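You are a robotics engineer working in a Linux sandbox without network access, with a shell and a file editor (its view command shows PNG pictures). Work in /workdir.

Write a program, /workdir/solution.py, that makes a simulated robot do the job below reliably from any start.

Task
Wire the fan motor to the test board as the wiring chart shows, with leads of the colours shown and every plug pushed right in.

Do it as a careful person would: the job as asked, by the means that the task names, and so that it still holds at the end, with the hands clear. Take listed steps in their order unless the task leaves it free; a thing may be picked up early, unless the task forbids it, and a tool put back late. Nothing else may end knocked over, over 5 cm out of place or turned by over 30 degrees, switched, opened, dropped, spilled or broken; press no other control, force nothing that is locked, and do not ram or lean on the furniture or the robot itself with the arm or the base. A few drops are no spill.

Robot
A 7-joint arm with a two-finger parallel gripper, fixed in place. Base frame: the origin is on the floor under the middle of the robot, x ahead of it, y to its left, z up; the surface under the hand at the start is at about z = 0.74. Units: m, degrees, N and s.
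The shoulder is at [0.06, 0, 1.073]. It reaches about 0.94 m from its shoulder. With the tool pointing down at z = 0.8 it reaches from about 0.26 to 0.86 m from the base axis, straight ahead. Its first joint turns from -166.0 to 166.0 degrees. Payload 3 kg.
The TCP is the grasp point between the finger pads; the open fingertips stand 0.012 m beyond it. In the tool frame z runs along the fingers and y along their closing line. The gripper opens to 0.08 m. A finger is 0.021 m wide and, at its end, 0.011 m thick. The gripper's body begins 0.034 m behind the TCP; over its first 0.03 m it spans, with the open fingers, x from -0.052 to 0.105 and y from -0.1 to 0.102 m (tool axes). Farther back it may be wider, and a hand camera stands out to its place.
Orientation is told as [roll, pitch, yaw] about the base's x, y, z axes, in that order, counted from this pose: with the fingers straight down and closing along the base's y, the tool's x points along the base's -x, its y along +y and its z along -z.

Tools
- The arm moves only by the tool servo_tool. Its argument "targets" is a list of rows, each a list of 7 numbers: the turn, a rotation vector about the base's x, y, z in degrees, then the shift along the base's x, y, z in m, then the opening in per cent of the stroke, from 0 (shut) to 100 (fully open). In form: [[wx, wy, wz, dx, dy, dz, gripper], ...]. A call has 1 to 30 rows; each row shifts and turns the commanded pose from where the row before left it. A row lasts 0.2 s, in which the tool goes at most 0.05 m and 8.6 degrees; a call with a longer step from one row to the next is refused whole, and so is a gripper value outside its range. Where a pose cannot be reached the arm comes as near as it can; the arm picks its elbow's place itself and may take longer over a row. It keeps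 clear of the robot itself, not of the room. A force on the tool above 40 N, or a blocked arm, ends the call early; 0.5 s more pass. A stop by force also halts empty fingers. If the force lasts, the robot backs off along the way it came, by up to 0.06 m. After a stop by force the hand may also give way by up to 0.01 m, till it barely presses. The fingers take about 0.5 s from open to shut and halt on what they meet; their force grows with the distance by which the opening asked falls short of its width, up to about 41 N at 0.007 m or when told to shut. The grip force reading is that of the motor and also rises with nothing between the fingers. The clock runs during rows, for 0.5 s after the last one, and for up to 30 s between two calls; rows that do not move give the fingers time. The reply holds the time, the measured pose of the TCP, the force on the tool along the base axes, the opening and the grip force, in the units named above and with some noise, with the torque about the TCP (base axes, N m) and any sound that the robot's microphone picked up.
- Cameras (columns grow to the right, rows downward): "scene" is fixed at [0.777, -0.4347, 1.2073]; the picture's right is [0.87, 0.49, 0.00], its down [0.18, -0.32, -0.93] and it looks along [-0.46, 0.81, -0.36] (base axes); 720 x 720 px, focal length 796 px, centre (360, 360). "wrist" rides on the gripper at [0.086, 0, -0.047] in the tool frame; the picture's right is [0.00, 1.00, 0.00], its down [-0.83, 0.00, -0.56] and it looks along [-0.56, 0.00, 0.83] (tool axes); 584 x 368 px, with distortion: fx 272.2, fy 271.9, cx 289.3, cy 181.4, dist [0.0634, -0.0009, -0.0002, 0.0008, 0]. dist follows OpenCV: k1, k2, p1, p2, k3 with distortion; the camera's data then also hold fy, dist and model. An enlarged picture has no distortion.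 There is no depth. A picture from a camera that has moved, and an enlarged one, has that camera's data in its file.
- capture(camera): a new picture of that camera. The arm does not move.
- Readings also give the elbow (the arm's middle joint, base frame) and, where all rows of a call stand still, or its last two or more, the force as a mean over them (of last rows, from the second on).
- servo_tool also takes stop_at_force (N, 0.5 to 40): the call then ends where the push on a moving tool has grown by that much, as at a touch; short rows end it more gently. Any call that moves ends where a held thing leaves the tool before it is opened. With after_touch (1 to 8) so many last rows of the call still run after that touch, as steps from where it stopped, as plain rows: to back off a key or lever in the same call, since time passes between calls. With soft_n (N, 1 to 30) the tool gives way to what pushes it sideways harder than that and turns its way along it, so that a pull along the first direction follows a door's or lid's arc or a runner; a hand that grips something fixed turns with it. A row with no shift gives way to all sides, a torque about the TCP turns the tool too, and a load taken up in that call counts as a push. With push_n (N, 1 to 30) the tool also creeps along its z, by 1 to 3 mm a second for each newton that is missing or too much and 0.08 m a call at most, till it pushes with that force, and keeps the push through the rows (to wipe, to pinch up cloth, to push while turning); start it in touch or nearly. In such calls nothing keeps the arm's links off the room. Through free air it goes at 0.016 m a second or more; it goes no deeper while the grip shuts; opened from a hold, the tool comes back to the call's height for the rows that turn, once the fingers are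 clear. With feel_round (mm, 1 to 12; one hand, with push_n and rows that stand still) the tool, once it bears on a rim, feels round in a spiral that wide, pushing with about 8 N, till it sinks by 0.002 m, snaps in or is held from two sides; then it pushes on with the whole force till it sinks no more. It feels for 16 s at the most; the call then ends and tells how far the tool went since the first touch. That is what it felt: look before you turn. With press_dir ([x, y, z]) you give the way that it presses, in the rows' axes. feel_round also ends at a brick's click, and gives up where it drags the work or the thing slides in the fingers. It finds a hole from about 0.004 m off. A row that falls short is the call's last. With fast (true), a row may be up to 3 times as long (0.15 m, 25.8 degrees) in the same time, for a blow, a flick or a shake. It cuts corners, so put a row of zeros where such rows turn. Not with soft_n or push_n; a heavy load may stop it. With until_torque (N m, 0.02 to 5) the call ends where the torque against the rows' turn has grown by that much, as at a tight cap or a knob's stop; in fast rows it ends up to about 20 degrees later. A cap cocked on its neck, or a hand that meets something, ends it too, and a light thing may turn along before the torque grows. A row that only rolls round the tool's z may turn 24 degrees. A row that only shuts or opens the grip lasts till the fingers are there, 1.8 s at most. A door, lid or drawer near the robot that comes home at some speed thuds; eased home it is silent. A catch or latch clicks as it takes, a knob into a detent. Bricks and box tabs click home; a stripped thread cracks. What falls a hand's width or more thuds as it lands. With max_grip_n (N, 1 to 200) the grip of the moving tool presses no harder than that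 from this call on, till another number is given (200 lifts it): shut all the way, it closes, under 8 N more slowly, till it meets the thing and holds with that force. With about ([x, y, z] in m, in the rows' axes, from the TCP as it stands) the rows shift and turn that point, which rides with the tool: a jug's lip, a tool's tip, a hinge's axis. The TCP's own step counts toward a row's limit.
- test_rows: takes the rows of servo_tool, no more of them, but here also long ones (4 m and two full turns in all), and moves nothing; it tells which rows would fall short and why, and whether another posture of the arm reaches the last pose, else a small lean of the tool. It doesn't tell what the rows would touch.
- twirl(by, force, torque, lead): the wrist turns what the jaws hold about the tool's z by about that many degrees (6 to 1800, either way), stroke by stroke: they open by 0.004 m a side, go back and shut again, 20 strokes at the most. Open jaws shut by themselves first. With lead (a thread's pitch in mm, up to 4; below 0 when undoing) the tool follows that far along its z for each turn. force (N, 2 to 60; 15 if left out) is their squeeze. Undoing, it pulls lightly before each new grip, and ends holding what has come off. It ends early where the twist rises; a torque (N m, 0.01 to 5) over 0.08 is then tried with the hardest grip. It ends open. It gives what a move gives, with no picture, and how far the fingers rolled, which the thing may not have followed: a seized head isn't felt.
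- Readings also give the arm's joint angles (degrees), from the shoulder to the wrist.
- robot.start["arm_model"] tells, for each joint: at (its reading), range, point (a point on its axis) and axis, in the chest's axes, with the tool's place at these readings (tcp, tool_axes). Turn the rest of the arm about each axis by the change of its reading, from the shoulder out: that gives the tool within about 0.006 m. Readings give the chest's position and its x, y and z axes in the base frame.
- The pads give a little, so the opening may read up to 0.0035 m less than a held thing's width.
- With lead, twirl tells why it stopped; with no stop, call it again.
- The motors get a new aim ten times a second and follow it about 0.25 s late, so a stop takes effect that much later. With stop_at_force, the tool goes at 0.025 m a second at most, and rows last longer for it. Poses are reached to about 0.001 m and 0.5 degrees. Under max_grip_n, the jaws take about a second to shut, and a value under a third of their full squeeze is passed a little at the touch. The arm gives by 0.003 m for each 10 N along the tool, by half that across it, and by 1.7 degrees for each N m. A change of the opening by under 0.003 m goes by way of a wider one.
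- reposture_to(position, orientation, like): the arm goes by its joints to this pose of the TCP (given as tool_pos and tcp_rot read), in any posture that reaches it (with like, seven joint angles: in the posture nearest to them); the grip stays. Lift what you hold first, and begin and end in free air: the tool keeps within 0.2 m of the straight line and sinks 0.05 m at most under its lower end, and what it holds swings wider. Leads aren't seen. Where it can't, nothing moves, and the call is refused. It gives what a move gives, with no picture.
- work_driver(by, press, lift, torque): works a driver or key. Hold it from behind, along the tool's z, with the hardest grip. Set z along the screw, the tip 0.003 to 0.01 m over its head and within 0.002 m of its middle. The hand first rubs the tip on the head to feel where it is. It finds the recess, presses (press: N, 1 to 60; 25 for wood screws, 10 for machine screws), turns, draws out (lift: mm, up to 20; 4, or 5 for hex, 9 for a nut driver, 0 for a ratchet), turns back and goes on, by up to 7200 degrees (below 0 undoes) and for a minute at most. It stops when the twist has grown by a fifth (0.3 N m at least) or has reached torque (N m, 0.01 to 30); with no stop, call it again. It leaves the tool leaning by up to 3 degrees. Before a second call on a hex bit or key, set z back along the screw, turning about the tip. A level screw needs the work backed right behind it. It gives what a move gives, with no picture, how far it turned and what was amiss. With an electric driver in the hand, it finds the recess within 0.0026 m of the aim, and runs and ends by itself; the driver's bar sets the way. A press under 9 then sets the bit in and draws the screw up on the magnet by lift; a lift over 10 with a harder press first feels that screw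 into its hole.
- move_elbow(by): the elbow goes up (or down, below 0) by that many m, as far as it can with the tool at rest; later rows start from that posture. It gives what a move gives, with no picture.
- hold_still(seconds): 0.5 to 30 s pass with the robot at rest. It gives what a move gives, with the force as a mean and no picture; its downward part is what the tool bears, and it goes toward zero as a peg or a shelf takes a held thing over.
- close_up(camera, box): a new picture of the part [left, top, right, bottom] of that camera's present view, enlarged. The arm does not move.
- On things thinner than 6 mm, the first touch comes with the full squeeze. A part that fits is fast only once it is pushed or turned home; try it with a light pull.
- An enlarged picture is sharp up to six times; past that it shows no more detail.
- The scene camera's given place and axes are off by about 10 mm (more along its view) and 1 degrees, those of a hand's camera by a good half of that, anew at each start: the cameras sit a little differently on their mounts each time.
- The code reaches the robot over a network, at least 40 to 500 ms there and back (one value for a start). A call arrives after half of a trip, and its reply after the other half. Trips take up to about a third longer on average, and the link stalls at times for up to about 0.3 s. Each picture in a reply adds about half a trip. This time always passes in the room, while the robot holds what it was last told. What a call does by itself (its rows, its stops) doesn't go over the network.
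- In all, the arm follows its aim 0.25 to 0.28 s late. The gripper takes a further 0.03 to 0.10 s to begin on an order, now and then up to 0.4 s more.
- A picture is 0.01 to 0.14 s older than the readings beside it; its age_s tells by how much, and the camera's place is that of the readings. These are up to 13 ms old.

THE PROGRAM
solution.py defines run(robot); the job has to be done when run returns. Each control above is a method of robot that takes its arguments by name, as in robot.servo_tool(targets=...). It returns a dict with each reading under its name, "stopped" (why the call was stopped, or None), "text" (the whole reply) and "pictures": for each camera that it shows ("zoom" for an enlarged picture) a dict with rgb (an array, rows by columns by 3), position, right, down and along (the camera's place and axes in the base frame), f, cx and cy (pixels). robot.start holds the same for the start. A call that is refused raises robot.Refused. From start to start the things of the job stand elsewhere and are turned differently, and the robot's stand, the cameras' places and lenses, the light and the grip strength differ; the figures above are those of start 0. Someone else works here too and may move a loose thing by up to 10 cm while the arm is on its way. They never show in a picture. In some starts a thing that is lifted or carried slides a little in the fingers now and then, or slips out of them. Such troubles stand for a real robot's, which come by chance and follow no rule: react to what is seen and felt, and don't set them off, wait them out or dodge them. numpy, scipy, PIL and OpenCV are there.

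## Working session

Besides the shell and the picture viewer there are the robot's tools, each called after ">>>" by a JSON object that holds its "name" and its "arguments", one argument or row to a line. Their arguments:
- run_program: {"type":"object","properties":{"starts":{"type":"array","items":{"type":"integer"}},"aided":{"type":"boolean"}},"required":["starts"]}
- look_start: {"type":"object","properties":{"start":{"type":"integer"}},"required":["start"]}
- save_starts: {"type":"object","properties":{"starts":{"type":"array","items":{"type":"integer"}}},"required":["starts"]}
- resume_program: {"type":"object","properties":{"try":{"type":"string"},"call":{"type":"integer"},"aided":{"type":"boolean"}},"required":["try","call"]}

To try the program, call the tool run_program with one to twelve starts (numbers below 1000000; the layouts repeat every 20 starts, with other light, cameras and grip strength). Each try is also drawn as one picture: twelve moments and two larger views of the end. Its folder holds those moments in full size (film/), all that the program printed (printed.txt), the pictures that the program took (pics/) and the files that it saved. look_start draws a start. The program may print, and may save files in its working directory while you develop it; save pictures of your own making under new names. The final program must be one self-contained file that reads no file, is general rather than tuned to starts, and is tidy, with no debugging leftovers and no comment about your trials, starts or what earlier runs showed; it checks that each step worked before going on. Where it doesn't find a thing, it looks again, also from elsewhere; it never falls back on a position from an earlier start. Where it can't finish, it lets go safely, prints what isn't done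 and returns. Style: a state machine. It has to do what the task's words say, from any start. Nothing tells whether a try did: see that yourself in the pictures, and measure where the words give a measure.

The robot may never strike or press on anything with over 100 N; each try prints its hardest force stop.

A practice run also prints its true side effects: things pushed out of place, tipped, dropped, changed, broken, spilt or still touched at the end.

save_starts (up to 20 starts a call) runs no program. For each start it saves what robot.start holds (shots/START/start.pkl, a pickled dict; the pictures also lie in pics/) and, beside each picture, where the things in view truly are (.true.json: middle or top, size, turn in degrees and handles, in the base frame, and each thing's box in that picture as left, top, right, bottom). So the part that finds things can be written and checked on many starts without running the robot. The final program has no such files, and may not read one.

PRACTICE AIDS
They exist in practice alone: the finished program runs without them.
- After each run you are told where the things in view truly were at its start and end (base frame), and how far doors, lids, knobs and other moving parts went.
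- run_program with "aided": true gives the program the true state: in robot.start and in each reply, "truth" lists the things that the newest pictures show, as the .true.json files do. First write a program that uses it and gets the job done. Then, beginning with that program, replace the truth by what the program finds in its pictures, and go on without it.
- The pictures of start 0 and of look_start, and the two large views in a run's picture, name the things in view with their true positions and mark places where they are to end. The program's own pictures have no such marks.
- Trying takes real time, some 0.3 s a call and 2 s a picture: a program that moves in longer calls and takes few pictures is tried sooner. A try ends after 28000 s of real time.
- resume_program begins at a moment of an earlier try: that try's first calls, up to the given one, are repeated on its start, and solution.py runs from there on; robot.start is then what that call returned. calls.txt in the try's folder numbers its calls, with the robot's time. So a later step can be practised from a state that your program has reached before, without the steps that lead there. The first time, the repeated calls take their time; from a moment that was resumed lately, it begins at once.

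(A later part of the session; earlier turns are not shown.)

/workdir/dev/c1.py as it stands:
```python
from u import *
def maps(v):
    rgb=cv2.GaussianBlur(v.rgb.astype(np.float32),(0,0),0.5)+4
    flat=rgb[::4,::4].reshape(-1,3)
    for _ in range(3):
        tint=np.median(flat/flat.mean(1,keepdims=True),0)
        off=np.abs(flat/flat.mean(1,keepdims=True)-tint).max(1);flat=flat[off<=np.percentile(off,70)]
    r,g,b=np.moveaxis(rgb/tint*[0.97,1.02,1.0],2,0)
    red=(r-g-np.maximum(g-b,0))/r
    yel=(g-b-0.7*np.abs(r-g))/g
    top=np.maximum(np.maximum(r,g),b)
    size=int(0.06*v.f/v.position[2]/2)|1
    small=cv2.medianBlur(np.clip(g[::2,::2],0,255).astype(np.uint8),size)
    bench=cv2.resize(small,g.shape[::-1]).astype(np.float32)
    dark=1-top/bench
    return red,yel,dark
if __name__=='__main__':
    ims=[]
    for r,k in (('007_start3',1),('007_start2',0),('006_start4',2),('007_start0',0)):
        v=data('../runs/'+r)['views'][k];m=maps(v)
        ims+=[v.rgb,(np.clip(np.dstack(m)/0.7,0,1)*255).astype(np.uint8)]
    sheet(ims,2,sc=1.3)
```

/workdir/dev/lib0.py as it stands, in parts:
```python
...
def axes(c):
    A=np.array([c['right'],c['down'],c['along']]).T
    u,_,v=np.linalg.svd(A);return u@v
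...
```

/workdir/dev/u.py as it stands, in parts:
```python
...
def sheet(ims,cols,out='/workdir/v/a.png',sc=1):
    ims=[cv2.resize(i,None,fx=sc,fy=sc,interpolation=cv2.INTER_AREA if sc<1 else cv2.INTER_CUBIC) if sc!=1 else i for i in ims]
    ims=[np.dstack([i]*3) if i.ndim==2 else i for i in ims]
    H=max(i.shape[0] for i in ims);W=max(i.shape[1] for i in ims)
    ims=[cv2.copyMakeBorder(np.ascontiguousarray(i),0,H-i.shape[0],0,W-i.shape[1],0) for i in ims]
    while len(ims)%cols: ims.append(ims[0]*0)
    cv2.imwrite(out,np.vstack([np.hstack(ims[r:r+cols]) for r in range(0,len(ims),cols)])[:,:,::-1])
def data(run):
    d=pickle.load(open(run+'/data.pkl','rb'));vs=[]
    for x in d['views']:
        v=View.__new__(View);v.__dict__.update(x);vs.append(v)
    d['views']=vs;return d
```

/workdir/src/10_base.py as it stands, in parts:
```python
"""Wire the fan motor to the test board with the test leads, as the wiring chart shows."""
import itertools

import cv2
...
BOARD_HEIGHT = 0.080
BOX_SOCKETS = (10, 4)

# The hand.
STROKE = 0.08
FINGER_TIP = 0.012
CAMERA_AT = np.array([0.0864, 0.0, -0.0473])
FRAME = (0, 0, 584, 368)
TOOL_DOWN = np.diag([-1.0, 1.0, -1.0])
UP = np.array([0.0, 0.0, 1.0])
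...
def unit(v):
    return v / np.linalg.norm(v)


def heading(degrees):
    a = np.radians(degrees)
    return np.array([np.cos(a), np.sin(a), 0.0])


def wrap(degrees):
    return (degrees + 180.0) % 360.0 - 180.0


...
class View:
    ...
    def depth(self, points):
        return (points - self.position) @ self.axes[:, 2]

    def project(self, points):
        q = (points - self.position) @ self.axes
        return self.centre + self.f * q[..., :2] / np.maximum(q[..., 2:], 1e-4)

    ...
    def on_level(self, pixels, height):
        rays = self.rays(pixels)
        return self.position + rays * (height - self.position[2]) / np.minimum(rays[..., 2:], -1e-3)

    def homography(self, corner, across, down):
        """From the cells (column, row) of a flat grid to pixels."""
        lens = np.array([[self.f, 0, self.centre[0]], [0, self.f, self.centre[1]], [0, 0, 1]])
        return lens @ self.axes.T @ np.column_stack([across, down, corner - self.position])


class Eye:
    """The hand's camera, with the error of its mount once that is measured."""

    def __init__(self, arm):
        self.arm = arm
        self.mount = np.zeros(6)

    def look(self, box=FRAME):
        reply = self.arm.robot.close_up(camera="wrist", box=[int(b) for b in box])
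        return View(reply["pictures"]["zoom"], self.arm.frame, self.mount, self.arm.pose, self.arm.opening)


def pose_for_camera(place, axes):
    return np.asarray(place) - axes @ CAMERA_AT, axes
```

View /workdir/v/a.png

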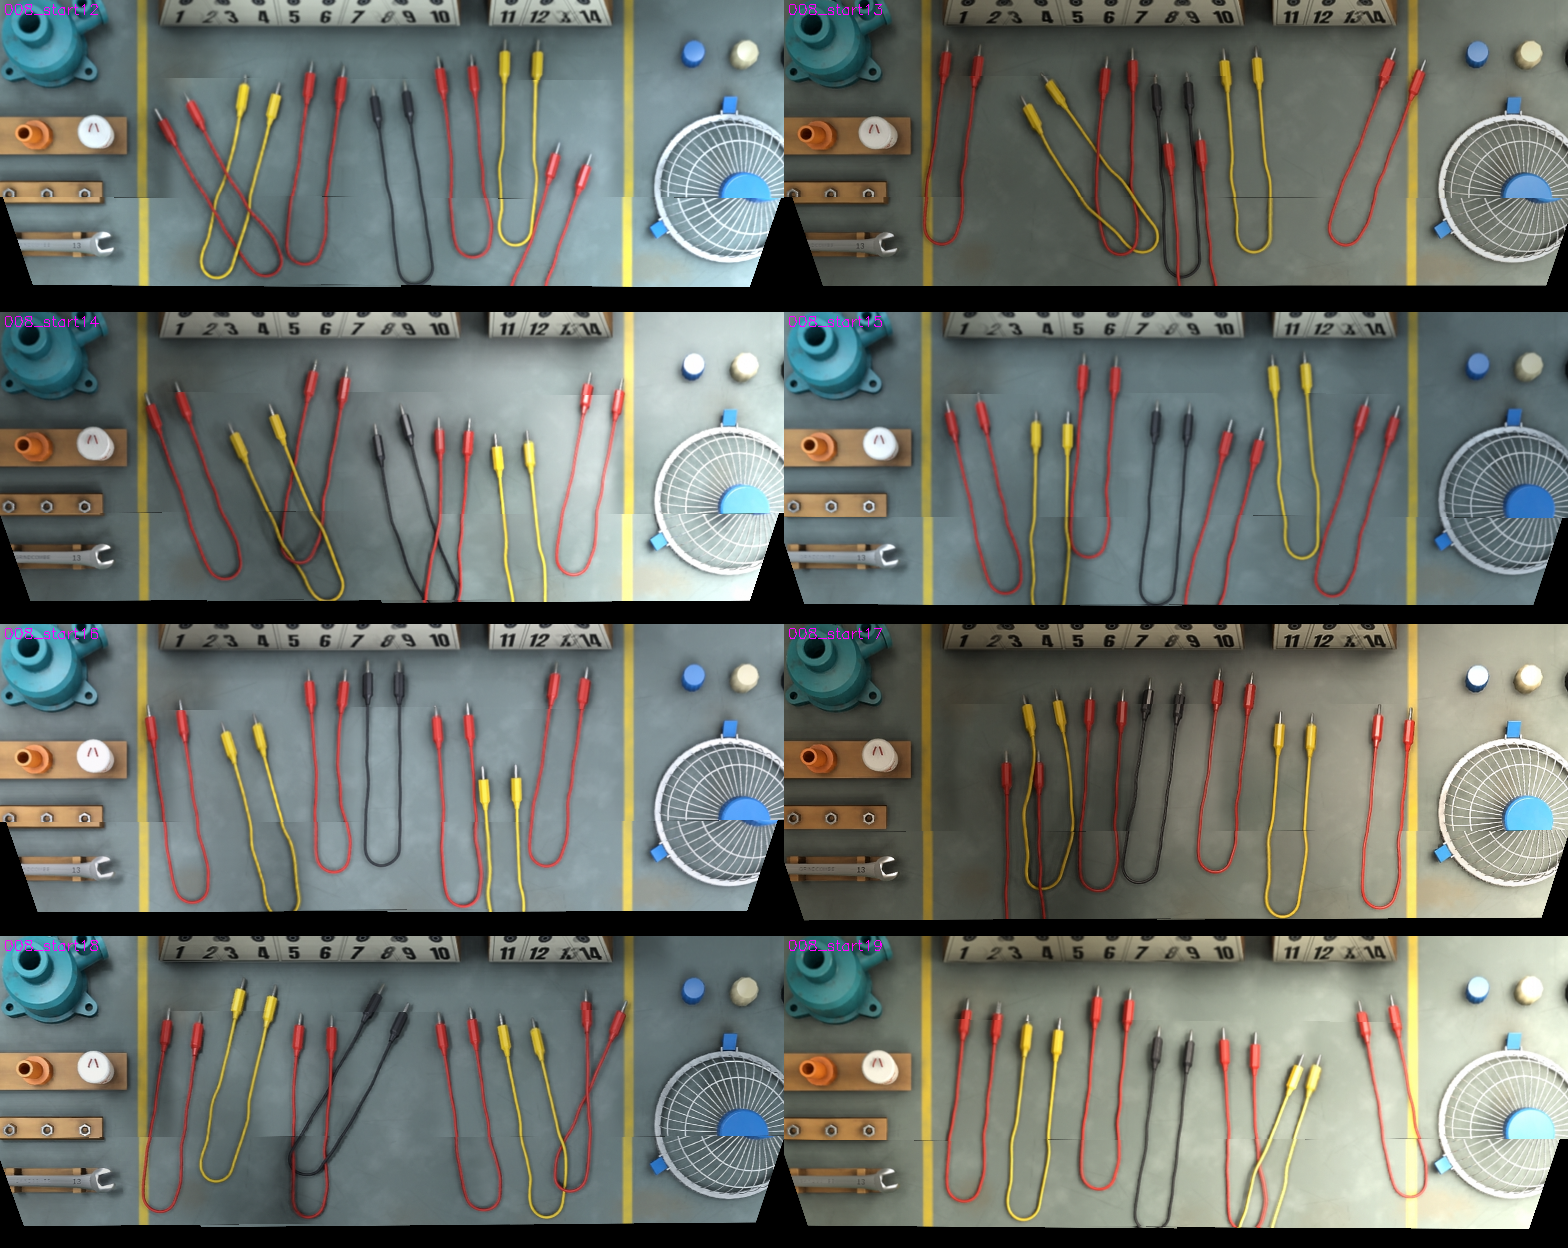

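```bash
cd /workdir/dev && cat >> u.py <<'EOF'
def truth_plugs(n,d):
    out={}
    for cam in ('scene','wrist'):
        for t in json.load(open('/workdir/shots/%d/pics/000_%s.true.json'%(n%20,cam)))['things']:
            if t['name'].endswith(' plug'):
                p=d['axes'].T@(np.array(t['centre'])-d['origin']);yaw=wrap(90+t['yaw']-np.degrees(np.arctan2(d['axes'][1,0],d['axes'][0,0])))
                out[tuple(t['centre'])]=(t['name'].split()[0],p,yaw)
    return list(out.values())
EOF
cat > p1.py <<'EOF'
from u import *
from c1 import maps
acc=[];rgbs=[]
for n in (12,13,14,15,16,17,18,19,4,5,8,10):
    d=data('../runs/008_start%d'%n)
    for c,p,yaw in truth_plugs(n,d):
        if c!='red':continue
        v=min(d['views'][:7:2],key=lambda v:abs(v.position[1]-p[1]))
        if abs(v.position[1]-p[1])>.06:continue
        if not hasattr(v,'m'):v.m=maps(v)
        s=.0002;a=heading(yaw);b=heading(yaw+90);p=p.copy();p[2]=.006
        H=v.homography(p-.05*a-.015*b,a*s,b*s)
        acc.append(cv2.warpPerspective(v.m[0],H,(450,150),flags=cv2.INTER_LINEAR|cv2.WARP_INVERSE_MAP))
        rgbs.append(cv2.warpPerspective(v.rgb,H,(450,150),flags=cv2.INTER_LINEAR|cv2.WARP_INVERSE_MAP))
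m=np.mean(acc,0);print(len(acc))
for k in range(0,450,10):print(round(-50+k*.2),round(float((m[:,k].clip(0).sum()*.2/m[60:90,250].mean())),1),end=' | ')
v=d['views'][3];im=v.rgb.copy()
for sgn in (1,-1):
    pts=np.array([[x,sgn*(v.gap/2+y),z] for x in (-.012,.012) for y,z in ((-.002,.014),(.013,.014),(.0,-.034),(.035,-.034))])
    px=v.project(v.hand[0]+pts@v.hand[1].T);cv2.polylines(im,[cv2.convexHull(px.astype(np.int32))],1,(255,0,255))
sheet([cv2.resize(np.mean(rgbs,0).astype(np.uint8),(584,195)),im],2,sc=1.3)
EOF
python3 p1.py
```

```text
57
-50 4.4 | -48 4.5 | -46 4.5 | -44 4.5 | -42 4.5 | -40 4.5 | -38 4.6 | -36 4.6 | -34 4.6 | -32 4.7 | -30 5.1 | -28 6.3 | -26 7.2 | -24 7.9 | -22 8.9 | -20 11.0 | -18 13.4 | -16 14.1 | -14 14.1 | -12 14.1 | -10 14.1 | -8 14.1 | -6 14.1 | -4 14.1 | -2 14.1 | 0 14.1 | 2 14.1 | 4 14.0 | 6 13.9 | 8 13.2 | 10 9.9 | 12 3.6 | 14 0.3 | 16 0.0 | 18 0.0 | 20 0.0 | 22 0.0 | 24 0.0 | 26 0.0 | 28 0.0 | 30 0.0 | 32 0.0 | 34 0.0 | 36 0.0 | 38 0.0 | 
```

View /workdir/v/a.png

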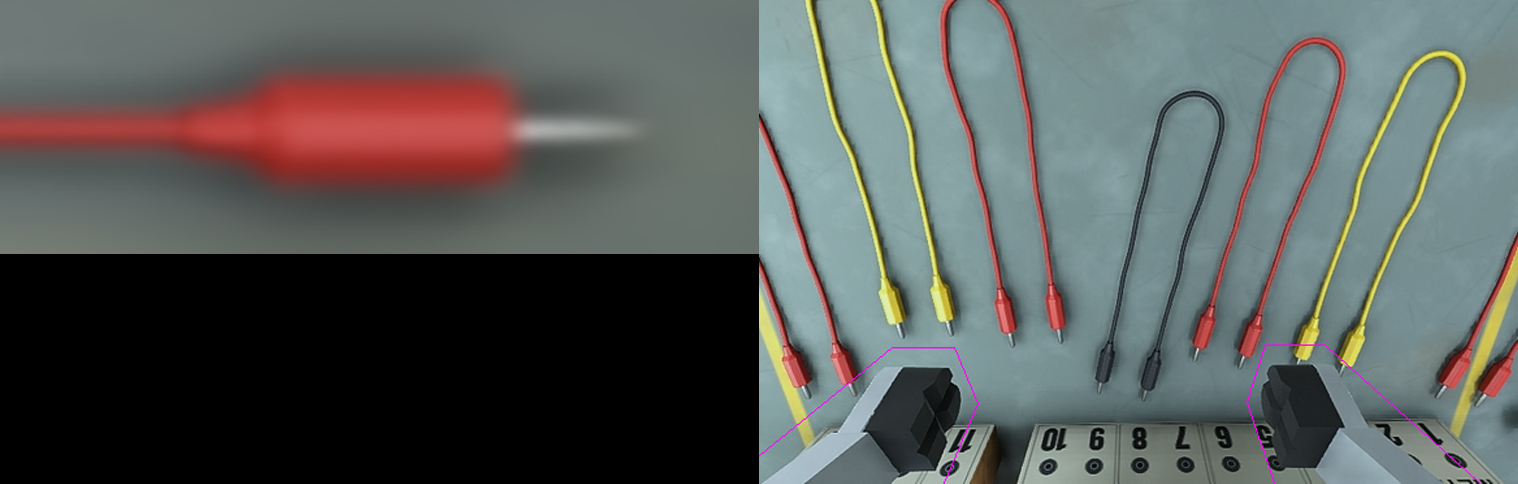

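```bash
cd /workdir/dev && python3 - <<'EOF'
from u import *
seen={}
for n in range(20):
    r=[x for x in glob.glob('../runs/00[678]_start%d'%n) if os.path.exists(x+'/data.pkl')][-1];d=data(r)
    for cam in ('scene','wrist'):
        for t in json.load(open('/workdir/shots/%d/pics/000_%s.true.json'%(n,cam)))['things']:
            if 'plug' in t['name'] or 'lead' in t['name']:continue
            p=d['axes'].T@(np.array(t.get('centre',t.get('top')))-d['origin'])
            seen.setdefault((t['name'],round(p[1],1)),(p.round(3),t.get('size'),t.get('foot_top_z')))
for k,v in sorted(seen.items(),key=lambda kv:-kv[1][0][1]):print(k[0],*v)
EOF
python3 - <<'EOF'
from u import *
d=data('../runs/008_start10');v=d['views'];sheet([v[6].rgb,v[5].rgb,v[0].rgb,v[1].rgb],2,sc=1.2)
EOF
```

```text
(no output)
```

View /workdir/v/a.png

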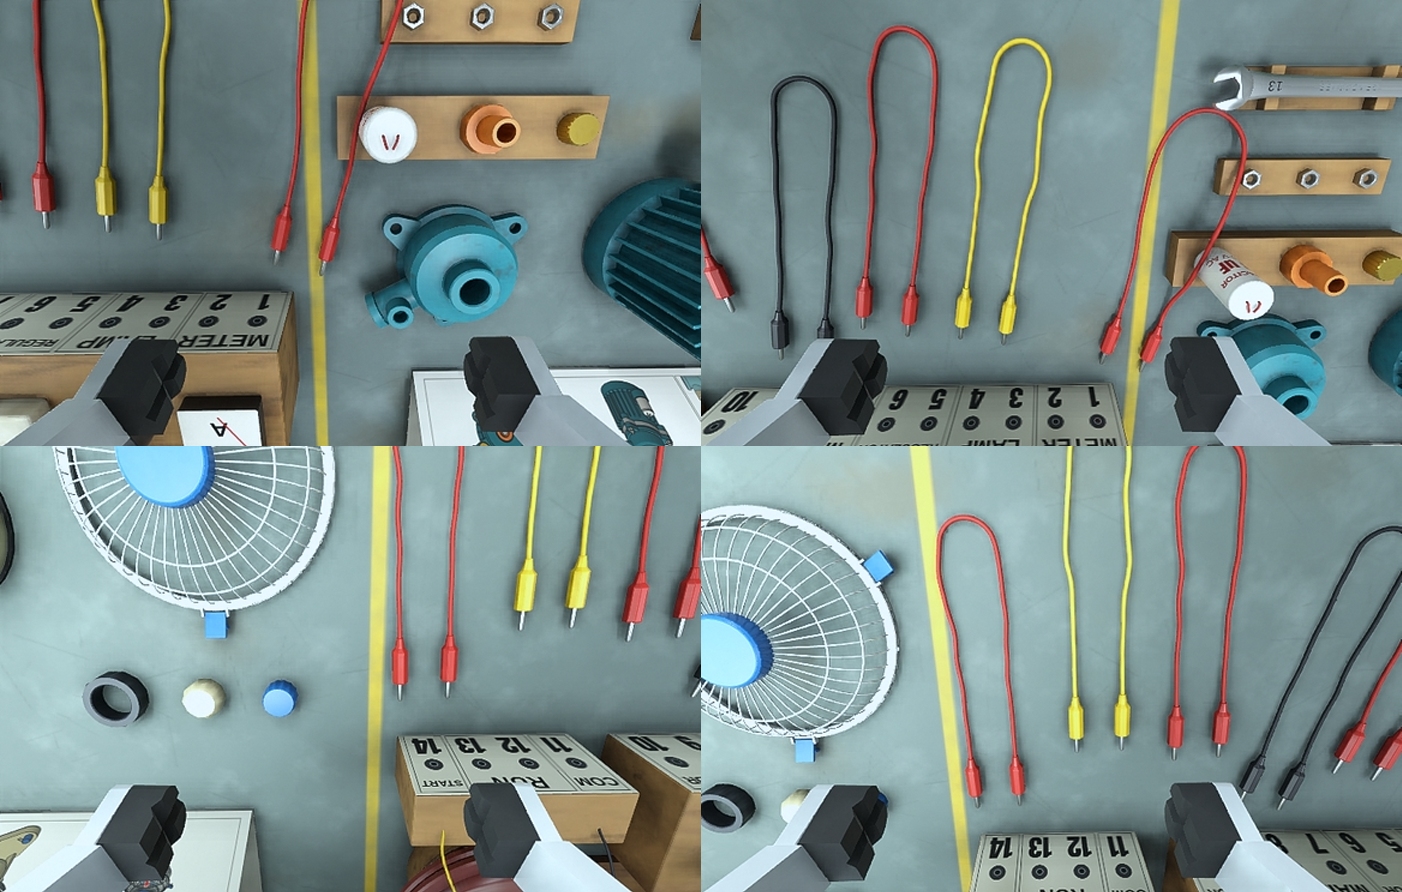

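```bash
cd /workdir/dev && cat > c3.py <<'EOF'
from u import *
def feats(v):
    rgb=cv2.GaussianBlur(v.rgb.astype(np.float32),(0,0),0.6)+4
    shade=rgb/rgb.mean(2,keepdims=True)
    flat=shade[::4,::4].reshape(-1,3)
    for _ in range(3):
        tint=np.median(flat,0);off=np.abs(flat-tint).max(1);flat=flat[off<=np.percentile(off,70)]
    plain=(np.abs(shade-tint).max(2)<0.07).astype(np.float32)[...,None]+1e-4
    sigma=0.02*v.f/v.position[2]/4
    def wide(im):
        return cv2.resize(cv2.GaussianBlur(cv2.resize(im,None,fx=.25,fy=.25,interpolation=cv2.INTER_AREA),(0,0),sigma),rgb.shape[1::-1]).reshape(im.shape)
    bench=wide(rgb*plain)/wide(plain)
    r,g,b=np.moveaxis(rgb/bench*[0.97,1.02,1.0],2,0)
    red=(r-g-np.maximum(g-b,0))/r
    yel=(g-b-0.7*np.abs(r-g))/g
    q=np.log(rgb/bench)
    return np.dstack([red,yel,-q.max(2),q[...,2]-q[...,1],q[...,0]-q[...,1]]).astype(np.float32)
if __name__=='__main__':
  P=[];N=[];C=[];B=[]
  for r in sorted(glob.glob('../runs/00[678]_start*')):
    if not os.path.exists(r+'/data.pkl'):continue
    d=data(r);n=int(r.split('start')[1]);tp=truth_plugs(n,d)
    for v in d['views'][:-1]:
        F=feats(v)
        for c,p,yaw in tp:
            px=v.project(p)
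            if not(40<px[0]<540 and 30<px[1]<240):continue
            def g(ss,ts,z):
                pts=np.array([p*[1,1,0]+s*heading(yaw)+t*heading(yaw+90)+z*UP for s in ss for t in ts]);q=np.round(v.project(pts)).astype(int).clip(0,[583,371]);return F[q[:,1],q[:,0]]
            if c=='black':
                P.append(g(np.arange(-.014,.006,.003),np.arange(-.004,.0041,.001),.006));C.append(g(np.arange(-.04,-.03,.002),[0],.005))
            N.append(g(np.arange(-.014,.02,.003),[-.010,-.009,.009,.010],.006))
            B.append(g(np.arange(.03,.04,.003),[-.012,0,.012],0))
  P,N,C,B=map(np.vstack,(P,N,C,B))
  im=[]
  for a,b,ra,rb in((2,3,(-.6,1.4),(-.1,.2)),(4,3,(-.15,.25),(-.1,.2))):
    img=np.zeros((400,400,3))
    for k,X in enumerate((N,P,C)):
        h=np.histogram2d(X[:,b],X[:,a],100,[rb,ra])[0][::-1];img[...,k]=cv2.resize(np.sqrt(h/np.percentile(h[h>0],97)),(400,400))
    im.append((img.clip(0,1)*255).astype(np.uint8))
  sheet(im,2)
  for nm,X in zip('PNCB',(P,N,C,B)):print(nm,len(X));print(np.percentile(X,[5,25,50,75,95],axis=0).T)
  pickle.dump((P,N,C,B),open('/tmp/black.pkl','wb'))
EOF
python3 c3.py
```

```text
P 7875
[[-0.017   0.0097  0.0217  0.0339  0.0551]
 [-0.0898 -0.0663 -0.0515 -0.0361 -0.0135]
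 [-0.2481  0.0836  0.3463  0.5908  0.9224]
 [ 0.0192  0.0387  0.0513  0.0655  0.0846]
 [ 0.0357  0.0606  0.0725  0.0851  0.1077]]
N 29856
[[-0.1436 -0.0847 -0.0685 -0.0323  0.1897]
 [-0.161  -0.0224 -0.0139  0.0018  0.1476]
 [-0.1727 -0.0345  0.0813  0.2768  0.7588]
 [-0.1684 -0.0117 -0.0024  0.0038  0.0143]
 [-0.0162 -0.0042  0.0094  0.0629  0.3047]]
C 750
[[-0.0652 -0.0239 -0.0086  0.0074  0.0253]
 [-0.0712 -0.0522 -0.0384 -0.0241 -0.0095]
 [ 0.0188  0.4731  0.5681  0.6657  0.8528]
 [ 0.0041  0.0325  0.0474  0.0588  0.0732]
 [-0.0004  0.027   0.0424  0.0578  0.0759]]
B 7464
[[-0.0988 -0.0847 -0.0773 -0.0704 -0.0597]
 [-0.0296 -0.0216 -0.0175 -0.0131  0.0081]
 [-0.1346 -0.0897 -0.063  -0.0334  0.0459]
 [-0.0173 -0.0048 -0.0006  0.0033  0.0098]
 [-0.0169 -0.0091 -0.0043  0.0004  0.0182]]
```

View /workdir/v/a.png

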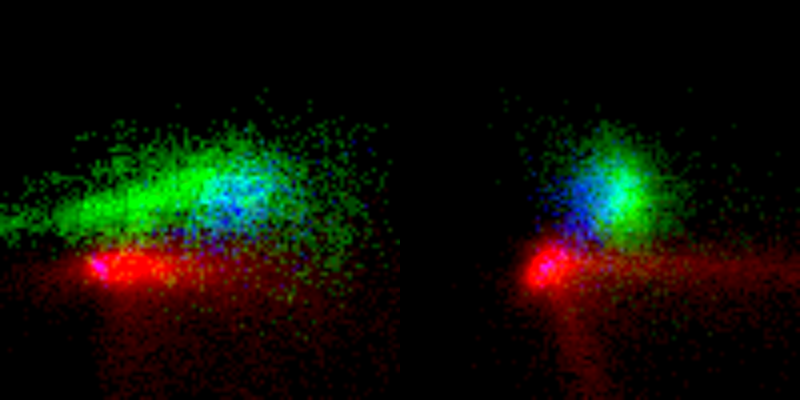

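```bash
cd /workdir && python3 - <<'EOF'
s=open('src/10_base.py').read()
s=s.replace('''BOX_SOCKETS = (10, 4)
''','''BOX_SOCKETS = (10, 4)
PLUG_RADIUS = 0.006
PIN_LENGTH = 0.018
BODY_LENGTH = 0.026
TAIL_LENGTH = 0.038
COLOURS = ("red", "yellow", "black")
''')
s=s.replace('''import itertools
''','''import functools
import itertools
''')
s=s.replace('''def wrap(degrees):''','''def bearing(v):
    return np.degrees(np.arctan2(v[1], v[0]))


def ramp(values, low, high):
    return np.clip((values - low) / (high - low), 0.0, 1.0)


def wrap(degrees):''')
s=s.replace('''        return lens @ self.axes.T @ np.column_stack([across, down, corner - self.position])
''','''        return lens @ self.axes.T @ np.column_stack([across, down, corner - self.position])

    @functools.cached_property
    def clear(self):
        """One where the fingers do not hide the room."""
        mask = np.ones(self.rgb.shape[:2], np.float32)
        for side in (1, -1):
            corners = np.array([[x, side * (self.gap / 2 + y), z] for x in (-0.011, 0.011)
                                for y, z in ((-0.002, 0.013), (0.013, 0.013), (0.0, -0.034), (0.033, -0.034))])
            pixels = self.project(self.hand[0] + corners @ self.hand[1].T)
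            cv2.fillConvexPoly(mask, cv2.convexHull(pixels.astype(np.int32)), 0)
        return mask

    @functools.cached_property
    def paint(self):
        """For each pixel: how red, yellow and black it is against the bench, and whether it counts."""
        rgb = cv2.GaussianBlur(self.rgb.astype(np.float32), (0, 0), 0.6) + 4
        shade = rgb / rgb.mean(2, keepdims=True)
        usual = shade[::4, ::4][self.on_level(np.mgrid[:rgb.shape[1]:4, :rgb.shape[0]:4].T, 0.0)[..., 0] < 0]
        for _ in range(3):
            tint = np.median(usual, axis=0)
            off = np.abs(usual - tint).max(1)
            usual = usual[off <= np.percentile(off, 70)]
        plain = (np.abs(shade - tint).max(2) < 0.07) * self.clear + 1e-4
        sums = cv2.resize(np.dstack([rgb * plain[..., None], plain]), None, None, 0.25, 0.25, cv2.INTER_AREA)
        sums = cv2.resize(cv2.GaussianBlur(sums, (0, 0), 0.005 * self.f / self.position[2]), plain.shape[::-1])
        r, g, b = np.moveaxis(rgb * sums[..., 3:] / sums[..., :3], 2, 0)
        red = ramp((r - g - np.maximum(g - b, 0)) / r, 0.19, 0.45)
        yellow = ramp((g - b - 0.7 * np.abs(r - g)) / g, 0.14, 0.36)
        black = ramp(np.log(np.minimum(r, b) / g) - 0.025 * np.log(np.maximum(r, g)), 0.012, 0.04)
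        black *= 1 - ramp(r / g, 1.15, 1.3)
        return np.dstack([red, yellow, black, np.ones_like(red)]).astype(np.float32) * self.clear[..., None]

    def paint_at(self, points):
        pixels = self.project(points.reshape(-1, 3)).astype(np.float32)
        pixels = np.resize(pixels, (len(pixels) // 1024 + 1, 1024, 2))
        paint = cv2.remap(self.paint, pixels, None, cv2.INTER_LINEAR).reshape(-1, 4)
        return paint[:points.size // 3].reshape(*points.shape[:-1], 4)
''')
open('src/10_base.py','w').write(s)
EOF
cat > src/30_plugs.py <<'EOF'
# ---------------------------------------------------------------- the plugs

class Plug:
    """A plug: nose is the middle of its body's front, and axis points along its pin."""

    def __init__(self, colour, nose, axis, score=1.0):
        self.colour, self.nose, self.axis, self.score = colour, nose, axis, score

    def at(self, along):
        return self.nose + np.multiply.outer(along, self.axis)

    @property
    def middle(self):
        return self.at(-BODY_LENGTH / 2)

    def distance(self, points):
        """From the axis of the body."""
        return np.linalg.norm(points - self.at(np.clip((points - self.nose) @ self.axis, -BODY_LENGTH, 0)), axis=-1)


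def plug_outline(along, aside, slant=0.0):
    """One inside the coloured part of a plug and zero outside, seen at a slant to its axis."""
    bulge = slant * np.sqrt(np.maximum(PLUG_RADIUS ** 2 - aside ** 2, 0.0))
    radius = np.interp(along + bulge, [-TAIL_LENGTH, -BODY_LENGTH - 0.003, -BODY_LENGTH], [0.002, 0.004, 0.0066])
    return ramp(np.minimum(radius - np.abs(aside), bulge + 0.0005 - along), -0.001, 0.001)


def plug_guesses(views):
    """Rough poses where the pictures, laid flat at some height, show the outline of a plug."""
    cell, corner, cells = 0.002, np.array([-0.38, -0.72, 0.0]), (196, 450)
    yaws, levels = np.arange(0, 360, 15), (0.006, 0.014, 0.024, 0.035, 0.046, 0.057)
    offsets = np.dstack([*np.mgrid[-17:18, -17:18][::-1], np.zeros((35, 35))]) * cell
    kernels = []
    for yaw in yaws:
        along, aside = offsets @ heading(yaw) - BODY_LENGTH / 2, offsets @ heading(yaw + 90)
        window = (np.abs(aside) < 0.011) & (along > -0.044) & (along < 0.007)
        inside = plug_outline(along, aside) * window
        outside = (window - inside) * np.where((along > 0) | (along < -0.03), 2.0, 1.0)
        kernels.append(inside / inside.sum() - outside / outside.sum())
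    scores, turns = [], []
    for level in levels:
        maps = [view.homography(corner + level * UP, heading(0) * cell, heading(90) * cell) for view in views]
        flat = sum(cv2.warpPerspective(view.paint, h, cells, flags=cv2.INTER_LINEAR | cv2.WARP_INVERSE_MAP)
                   for view, h in zip(views, maps))
        flat = flat[..., :3] / np.maximum(flat[..., 3:], 1.5)
        fits = np.array([cv2.filter2D(flat, -1, kernel) for kernel in kernels])
        scores.append(fits.max(0))
        turns.append(fits.argmax(0))
    scores = np.array(scores)
    peaks = np.argwhere((scores > 0.4) & (scores == ndimage.maximum_filter(scores, (3, 5, 5, 1))))
    for level, row, col, colour in sorted(map(tuple, peaks), key=lambda peak: -scores[peak])[:40]:
        axis = heading(yaws[turns[level][row, col, colour]])
        middle = corner + [col * cell, row * cell, levels[level]]
        yield Plug(COLOURS[colour], middle + axis * BODY_LENGTH / 2, axis, scores[level, row, col, colour])


def fit_plug(views, guess):
    """Move a plug till its outline matches in all the views; the score says how well."""
    along, aside = np.meshgrid(np.arange(-0.044, 0.009, 0.002), np.linspace(-0.01, 0.01, 17))
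    index = COLOURS.index(guess.colour)
    views = [view for view in views if view.paint_at(guess.at(np.array([-0.035, -0.013, 0.005])))[:, 3].min() > 0.9]
    if len(views) < 2:
        return Plug(guess.colour, guess.nose, guess.axis, 0.0)

    def posed(values):
        axis = unit(heading(bearing(guess.axis) + values[3]) + np.tan(np.radians(values[4])) * UP)
        return Plug(guess.colour, guess.middle + values[:3] / 1000 + axis * BODY_LENGTH / 2, axis)

    def compare(plug):
        for view in views:
            ray = unit(plug.middle - view.position)
            side = np.cross(plug.axis, ray)
            paint = view.paint_at(plug.at(along) + aside[..., None] * unit(side))
            weight = paint[..., 3] - np.delete(paint[..., :2], [index] * (index < 2), -1).max(-1)
            yield paint[..., index], plug_outline(along, aside, abs(plug.axis @ ray) / np.linalg.norm(side)), weight

    def misfit(values):
        errors = [(seen - outline) * np.maximum(weight, 0.3) for seen, outline, weight in compare(posed(values))]
        return np.r_[np.ravel(errors), values[4] / 8]

    def slopes(values):
        return np.column_stack([(misfit(values + step) - misfit(values - step)) / (2 * step.sum())
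                                for step in np.diag([0.5, 0.5, 0.7, 1.5, 2.0])])

    plug = posed(least_squares(misfit, np.zeros(5), slopes, x_scale=[1, 1, 1, 3, 3], ftol=1e-3, max_nfev=15).x)
    seen, outline, weight = map(np.array, zip(*compare(plug)))

    def filled(part):
        return (seen * weight * part).sum() / max((weight * part).sum(), 1e-6)

    body = [filled((outline > 0.9) & (side * aside > 0.002) & (end * (along + 0.013) > 0) & (along > -0.026))
            for side in (1, -1) for end in (1, -1)]
    ahead = filled((outline == 0) & (along > 0.002) & (np.abs(aside) < PLUG_RADIUS))
    neck = filled((outline == 0) & (along < -0.032) & (np.abs(aside) < PLUG_RADIUS + 0.001))
    plug.score = min(*body, filled((outline > 0.9) & (along < -0.03)) + 0.2) - (ahead + neck) / 2
    return plug


def find_plugs(views):
    """All the plugs in the views, best first."""
    plugs = []
    for plug in sorted((fit_plug(views, guess) for guess in plug_guesses(views)), key=lambda p: -p.score):
        if plug.score > 0.0 and plug.middle[2] > 0.001 and all(p.distance(plug.middle) > 0.009 for p in plugs):
            plugs.append(plug)
    return plugs


EOF
cat > dev/p2.py <<'EOF'
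from u import *
import time
E=[]
for r in sorted(glob.glob('../runs/008_start*')):
    d=data(r);n=int(r.split('start')[1]);tp=truth_plugs(n,d);vs=d['views'][:7]
    t=time.time();ps=find_plugs(vs);t=time.time()-t
    print(n,'%.1fs'%t,' '.join('%s%.2f'%(p.colour[0],p.score) for p in ps),[ (p.middle*1000).round().tolist() for p in ps[14:17]])
    for c,q,yaw in tp:
        p=min(ps,key=lambda p:np.linalg.norm(p.middle-q));e=p.at(-.0085)-q
        E.append([COLOURS.index(c),1000*e@heading(yaw),1000*e@heading(yaw+90),1000*p.middle[2],wrap(bearing(p.axis)-yaw),np.degrees(p.axis[2])])
E=np.array(E)
for k in range(3):
    e=E[E[:,0]==k,1:];print(COLOURS[k],e.mean(0),e.std(0),np.abs(e-e.mean(0)).max(0))
EOF
cd dev && python3 p2.py
```

```text
10 15.0s r0.99 r0.99 r0.99 r0.98 r0.98 r0.98 r0.97 r0.96 y0.95 y0.90 y0.85 y0.74 b0.61 b0.53 y0.08 y0.05 [[-62.0, 42.0, 2.0], [-173.0, 42.0, 2.0]]
12 13.0s r0.98 r0.98 y0.98 r0.98 r0.97 y0.97 r0.97 r0.97 r0.97 r0.97 y0.96 y0.96 b0.82 b0.81 r0.57 r0.56 r0.55 y0.53 r0.05 [[-199.0, -471.0, 45.0], [-84.0, -338.0, 45.0], [-91.0, -198.0, 46.0]]
13 12.0s r0.99 r0.98 r0.98 r0.98 r0.98 r0.98 r0.97 r0.97 y0.96 y0.95 y0.95 y0.93 b0.70 b0.68 y0.55 y0.08 r0.02 [[-75.0, -340.0, 46.0], [-131.0, -565.0, 1.0], [-234.0, -220.0, 5.0]]
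14 11.4s y0.99 r0.98 r0.97 r0.96 r0.96 y0.93 r0.92 y0.91 r0.90 y0.89 r0.88 r0.84 b0.77 b0.72 r0.50 y0.12 [[-78.0, -202.0, 46.0], [-116.0, 42.0, 1.0]]
15 10.6s r0.97 r0.97 r0.97 r0.97 r0.97 r0.97 r0.97 r0.97 y0.97 y0.97 y0.96 y0.93 b0.82 b0.81 r0.59 y0.49 y0.46 y0.10 [[-70.0, -187.0, 46.0], [-70.0, -389.0, 47.0], [-69.0, -423.0, 47.0]]
16 11.7s r0.99 y0.99 r0.99 r0.99 r0.98 r0.98 r0.98 r0.98 r0.98 y0.97 y0.97 y0.96 b0.88 b0.84 y0.80 r0.57 r0.43 [[-192.0, -401.0, 45.0], [-73.0, -201.0, 44.0], [-106.0, 3.0, 46.0]]
17 11.8s r0.99 r0.99 r0.99 r0.99 y0.98 r0.98 r0.97 y0.97 y0.96 y0.94 r0.90 r0.88 r0.65 b0.59 b0.57 r0.56 [[-72.0, -274.0, 5.0], [-93.0, -195.0, 47.0]]
18 9.8s r0.99 r0.99 r0.99 r0.99 r0.98 r0.98 r0.98 r0.97 y0.97 y0.96 y0.92 y0.89 b0.87 b0.81 r0.61 r0.58 r0.49 y0.45 r0.22 r0.10 [[-108.0, -154.0, 48.0], [-108.0, -189.0, 48.0], [-101.0, -339.0, 46.0]]
19 10.0s r0.98 r0.98 r0.98 y0.92 y0.89 r0.87 r0.75 r0.75 r0.58 r0.57 b0.56 r0.56 y0.52 b0.50 y0.38 y0.22 [[-148.0, -440.0, 4.0], [-148.0, -429.0, 24.0]]
4 10.5s r0.98 r0.97 r0.97 r0.96 r0.96 r0.95 r0.90 r0.90 y0.88 y0.76 y0.76 y0.74 b0.66 b0.64 r0.59 r0.53 r0.39 y0.17 [[-80.0, -162.0, 48.0], [-81.0, -127.0, 48.0], [-259.0, -76.0, 5.0]]
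5 10.1s r0.99 r0.99 r0.99 r0.99 r0.99 r0.99 y0.98 r0.98 y0.98 y0.98 r0.97 y0.93 b0.88 b0.88 y0.10 [[-91.0, 42.0, 1.0]]
8 14.3s r0.99 r0.99 r0.99 r0.99 r0.99 r0.98 r0.98 r0.98 y0.98 y0.98 y0.97 y0.97 b0.92 b0.91 r0.58 [[-65.0, -372.0, 47.0]]
red [ 0.6027  0.1801  5.8529 -0.0402  1.0156] [0.7763 0.5819 0.2532 0.4178 0.5778] [1.4925 1.5658 0.773  1.0057 2.3567]
yellow [0.354  0.2459 5.8437 0.049  1.2556] [0.7933 0.644  0.3854 0.3104 1.0333] [1.3527 1.2781 0.8558 0.8254 2.8719]
black [0.7643 0.3656 5.1307 0.1758 0.0821] [0.8308 0.6174 0.3447 0.6356 1.053 ] [1.703  1.476  0.6765 1.6206 2.0548]
```

```bash
cd /workdir/dev && python3 - <<'EOF'
from u import *
ims=[]
for n,k in ((19,2),(19,0),(10,4),(17,4)):
    v=data('../runs/008_start%d'%n)['views'][k];ims+=[v.rgb[:290],(v.paint[:290,:,:3]*255).astype(np.uint8)]
sheet(ims,2,sc=1.3)
EOF
```

```text
(no output)
```

View /workdir/v/a.png

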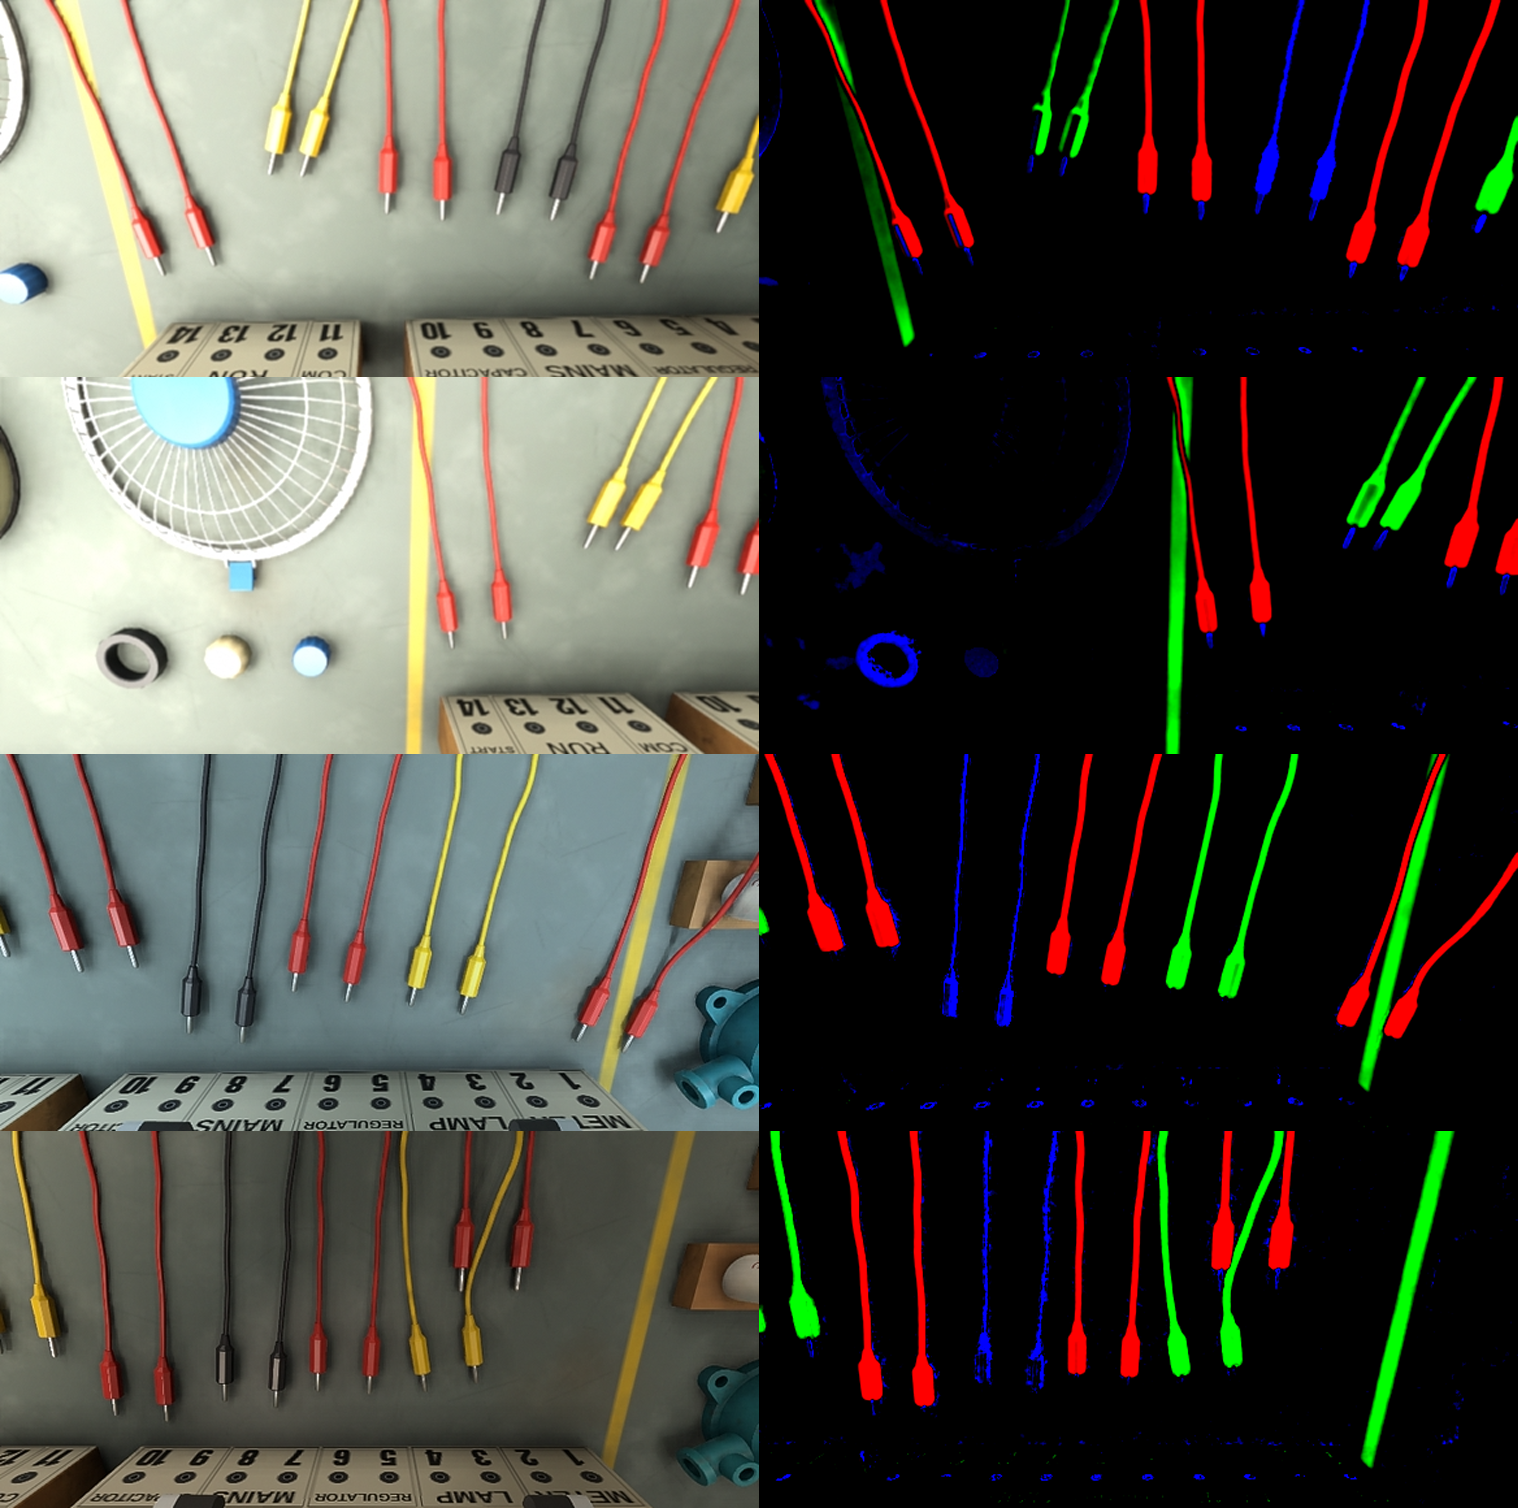

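```bash
cd /workdir && python3 - <<'EOF'
s=open('src/10_base.py').read()
a=s.index('        r, g, b = np.moveaxis(rgb * sums');b=s.index('        return np.dstack([red, yellow, black')
s=s[:a]+'''        r, g, b = np.moveaxis(rgb * sums[..., 3:] / sums[..., :3], 2, 0)
        glare = 1 + ramp(g * sums[..., 1] / sums[..., 3], 130, 250)
        red = ramp(glare * (r - g - np.maximum(g - b, 0)) / r, 0.19, 0.45)
        yellow = ramp(glare * (g - b - 0.7 * np.abs(r - g)) / g, 0.16, 0.38)
        hue = np.minimum(*[cv2.GaussianBlur(np.log(c / g), (0, 0), 0.9) for c in (r, b)])
        black = ramp(hue - 0.04 * np.clip(np.log(np.maximum(r, g)), -1.0, 0.3), 0.016, 0.04)
        black *= 1 - np.maximum(ramp(r / g, 1.15, 1.3), yellow)
'''+s[b:]
s=s.replace('''        pixels = np.resize(pixels, (len(pixels) // 1024 + 1, 1024, 2))
''','''        pixels = np.resize(pixels, (len(pixels) // 256 + 1, 256, 2))
''')
s=s.replace('''        return paint[:points.size // 3].reshape(*points.shape[:-1], 4)
''','''        return paint[:points.size // 3].reshape(*points.shape[:-1], 4)

    def without(self, plugs):
        """The same view, in which the pixels of these plugs do not count."""
        view = copy.copy(self)
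        view.paint = self.paint.copy()
        for plug in plugs:
            if self.depth(plug.middle) > 0.03:
                corners = self.project(plug.hull()).astype(np.float32)
                cv2.fillConvexPoly(view.paint, np.round(cv2.convexHull(corners)).astype(np.int32), 0)
        return view
''')
s=s.replace('import functools','import copy\nimport functools')
open('src/10_base.py','w').write(s)
s=open('src/30_plugs.py').read()
s=s.replace('''    def distance(self, points):''','''    def hull(self):
        """Points that enclose the coloured part, with a margin."""
        side = unit(np.cross(UP, self.axis))
        ring = np.array([c * side + s * np.cross(self.axis, side) for c, s, _ in map(heading, range(0, 360, 45))])
        return np.vstack([self.at(along) + radius * ring for along, radius in
                          ((0.0015, 0.0078), (-BODY_LENGTH - 0.001, 0.0078), (-TAIL_LENGTH, 0.003))])

    def distance(self, points):''')
a=s.index('def find_plugs')
s=s[:a]+'''def find_plugs(views, known=()):
    """The plugs in the views besides the known ones. What one plug explains cannot count for another."""
    views = [view.without(known) for view in views]
    rest, plugs = views, []
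    for guess in plug_guesses(views):
        body = sum(view.paint_at(guess.at(np.linspace(-0.022, -0.004, 7))).mean(0) for view in rest)
        if body[COLOURS.index(guess.colour)] > max(0.9, 0.5 * body[3]):
            plug = fit_plug(rest, guess)
            if plug.score > 0.25 and plug.middle[2] > 0.0025:
                plugs.append(plug)
                rest = [view.without([plug]) for view in rest]
    return sorted(plugs, key=lambda plug: -plug.score)


'''
s=s.replace('''    views = [view for view in views if view.paint_at(guess.at(np.array([-0.035, -0.013, 0.005])))[:, 3].min() > 0.9]
''','''    views = [view for view in views if view.paint_at(guess.at(along[0]))[:, 3].mean() > 0.6]
''')
s=s.replace('''        errors = [(seen - outline) * np.maximum(weight, 0.3) for seen, outline, weight in compare(posed(values))]
''','''        errors = [seen - outline + (1 - weight) * (0.7 * outline + 0.15)
                  for seen, outline, weight in compare(posed(values))]
''')
s=s.replace("[:40]:","[:60]:")
s=s.replace("    ahead = filled((outline == 0) & (along > 0.002) & (np.abs(aside) < PLUG_RADIUS))","    ahead = filled((outline == 0) & (along > 0.002) & (np.abs(np.abs(aside) - 0.005) < 0.002))")
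s=s.replace('''        return (seen * weight * part).sum()''','''        return (seen * part).sum()''')
s=s.replace('''            weight = paint[..., 3] - np.delete(paint[..., :2], [index] * (index < 2), -1).max(-1)
''','''            weight = np.maximum(paint[..., 3] - np.delete(paint[..., :3], index, -1) @ (1.0, index == 2), paint[..., index])
''')
open('src/30_plugs.py','w').write(s)
EOF
cd dev && python3 p2.py
```

```text
10 9.3s y0.99 r0.99 r0.99 r0.99 r0.99 r0.99 r0.99 y0.99 y0.98 r0.98 y0.98 r0.98 b0.67 b0.62 y0.36 [[-173.0, 42.0, 4.0]]
12 11.2s y0.99 y0.99 r0.99 y0.98 r0.98 r0.98 y0.98 r0.98 r0.98 r0.98 r0.97 r0.97 b0.88 b0.85 []
13 9.7s r0.99 r0.98 r0.98 r0.98 r0.98 y0.98 r0.98 y0.98 r0.97 y0.97 y0.97 r0.97 b0.79 b0.76 []
14 9.8s y0.99 y0.99 r0.99 y0.98 y0.98 r0.98 r0.97 r0.97 r0.96 r0.96 r0.96 r0.91 b0.81 b0.81 []
15 8.9s y0.98 y0.98 r0.98 y0.97 r0.97 r0.97 r0.97 y0.97 r0.97 r0.97 r0.97 r0.97 b0.90 b0.85 []
16 10.0s y1.00 y0.99 y0.99 r0.99 r0.99 r0.98 r0.98 r0.98 y0.98 r0.98 r0.98 r0.98 b0.91 b0.88 []
17 12.0s r0.99 r0.99 r0.99 r0.99 r0.98 y0.98 r0.98 y0.98 y0.98 y0.97 r0.94 r0.89 b0.71 b0.68 []
18 10.2s r0.99 r0.99 r0.98 r0.98 y0.98 y0.98 r0.98 r0.98 r0.98 y0.98 y0.98 r0.97 b0.94 b0.80 []
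19 10.3s r0.98 y0.98 r0.98 y0.98 r0.96 r0.96 r0.94 r0.92 r0.81 r0.78 b0.70 y0.68 b0.66 y0.49 y0.43 [[-224.0, -563.0, 4.0]]
4 11.5s r0.99 r0.98 r0.98 r0.98 r0.97 r0.97 r0.97 y0.96 r0.95 y0.93 b0.76 y0.75 y0.74 b0.72 y0.27 [[-180.0, -565.0, 3.0]]
5 11.9s r0.99 r0.99 r0.99 r0.99 y0.99 y0.99 y0.99 r0.99 r0.99 y0.98 r0.98 r0.97 b0.95 b0.93 y0.29 [[-208.0, -564.0, 3.0]]
8 11.6s y0.99 r0.99 y0.99 r0.99 r0.99 r0.99 r0.99 r0.99 r0.99 r0.99 y0.98 y0.98 b0.96 b0.95 []
red [ 0.6235  0.1784  5.8582 -0.0342  0.9854] [0.7695 0.5853 0.2242 0.4094 0.5486] [1.4448 1.6259 0.711  1.0462 2.2534]
yellow [0.4186 0.2672 5.9258 0.0775 1.1573] [0.7737 0.6304 0.3604 0.3692 0.9656] [1.3744 1.2272 0.9428 0.9579 3.0313]
black [0.5897 0.3925 5.06   0.1343 0.4452] [0.806  0.6098 0.4147 0.6688 0.7482] [1.5954 1.3167 0.9149 2.1123 1.7906]
```

```bash
cd /workdir && sed -i 's/(np.abs(np.abs(aside) - 0.005) < 0.002))/(np.abs(np.abs(aside) - 0.004) < 0.0016))/' src/30_plugs.py && cd dev && python3 - <<'EOF'
from u import *
import cProfile,pstats
vs=data('../runs/008_start19')['views'][:7]
pr=cProfile.Profile();pr.enable();ps=find_plugs(vs);pr.disable()
pstats.Stats(pr).sort_stats('tottime').print_stats(8)
print([(p.colour,round(p.score,2),p.middle.round(3)) for p in ps[9:]])
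EOF
```

```text
         1722237 function calls (1722182 primitive calls) in 11.988 seconds

   Ordered by: internal time
   List reduced from 317 to 8 due to restriction <8>

   ncalls  tottime  percall  cumtime  percall filename:lineno(function)
      144    5.650    0.039    5.650    0.039 {filter2D}
    13049    0.778    0.000    0.779    0.000 {built-in method numpy.array}
    11522    0.480    0.000    3.610    0.000 /workdir/src/30_plugs.py:76(compare)
        6    0.466    0.078    0.466    0.078 {method 'argmax' of 'numpy.ndarray' objects}
     9597    0.346    0.000    0.346    0.000 /workdir/src/10_base.py:168(project)
     9478    0.272    0.000    0.272    0.000 {remap}
     9131    0.240    0.000    0.549    0.000 /workdir/src/30_plugs.py:28(plug_outline)


[('red', np.float64(0.78), array([-0.073, -0.544,  0.005])), ('black', np.float64(0.69), array([-0.112, -0.245,  0.005])), ('yellow', np.float64(0.68), array([-0.146, -0.417,  0.006])), ('black', np.float64(0.65), array([-0.117, -0.285,  0.004])), ('yellow', np.float64(0.48), array([-0.148, -0.441,  0.005])), ('yellow', np.float64(0.4), array([-0.224, -0.563,  0.004]))]
```

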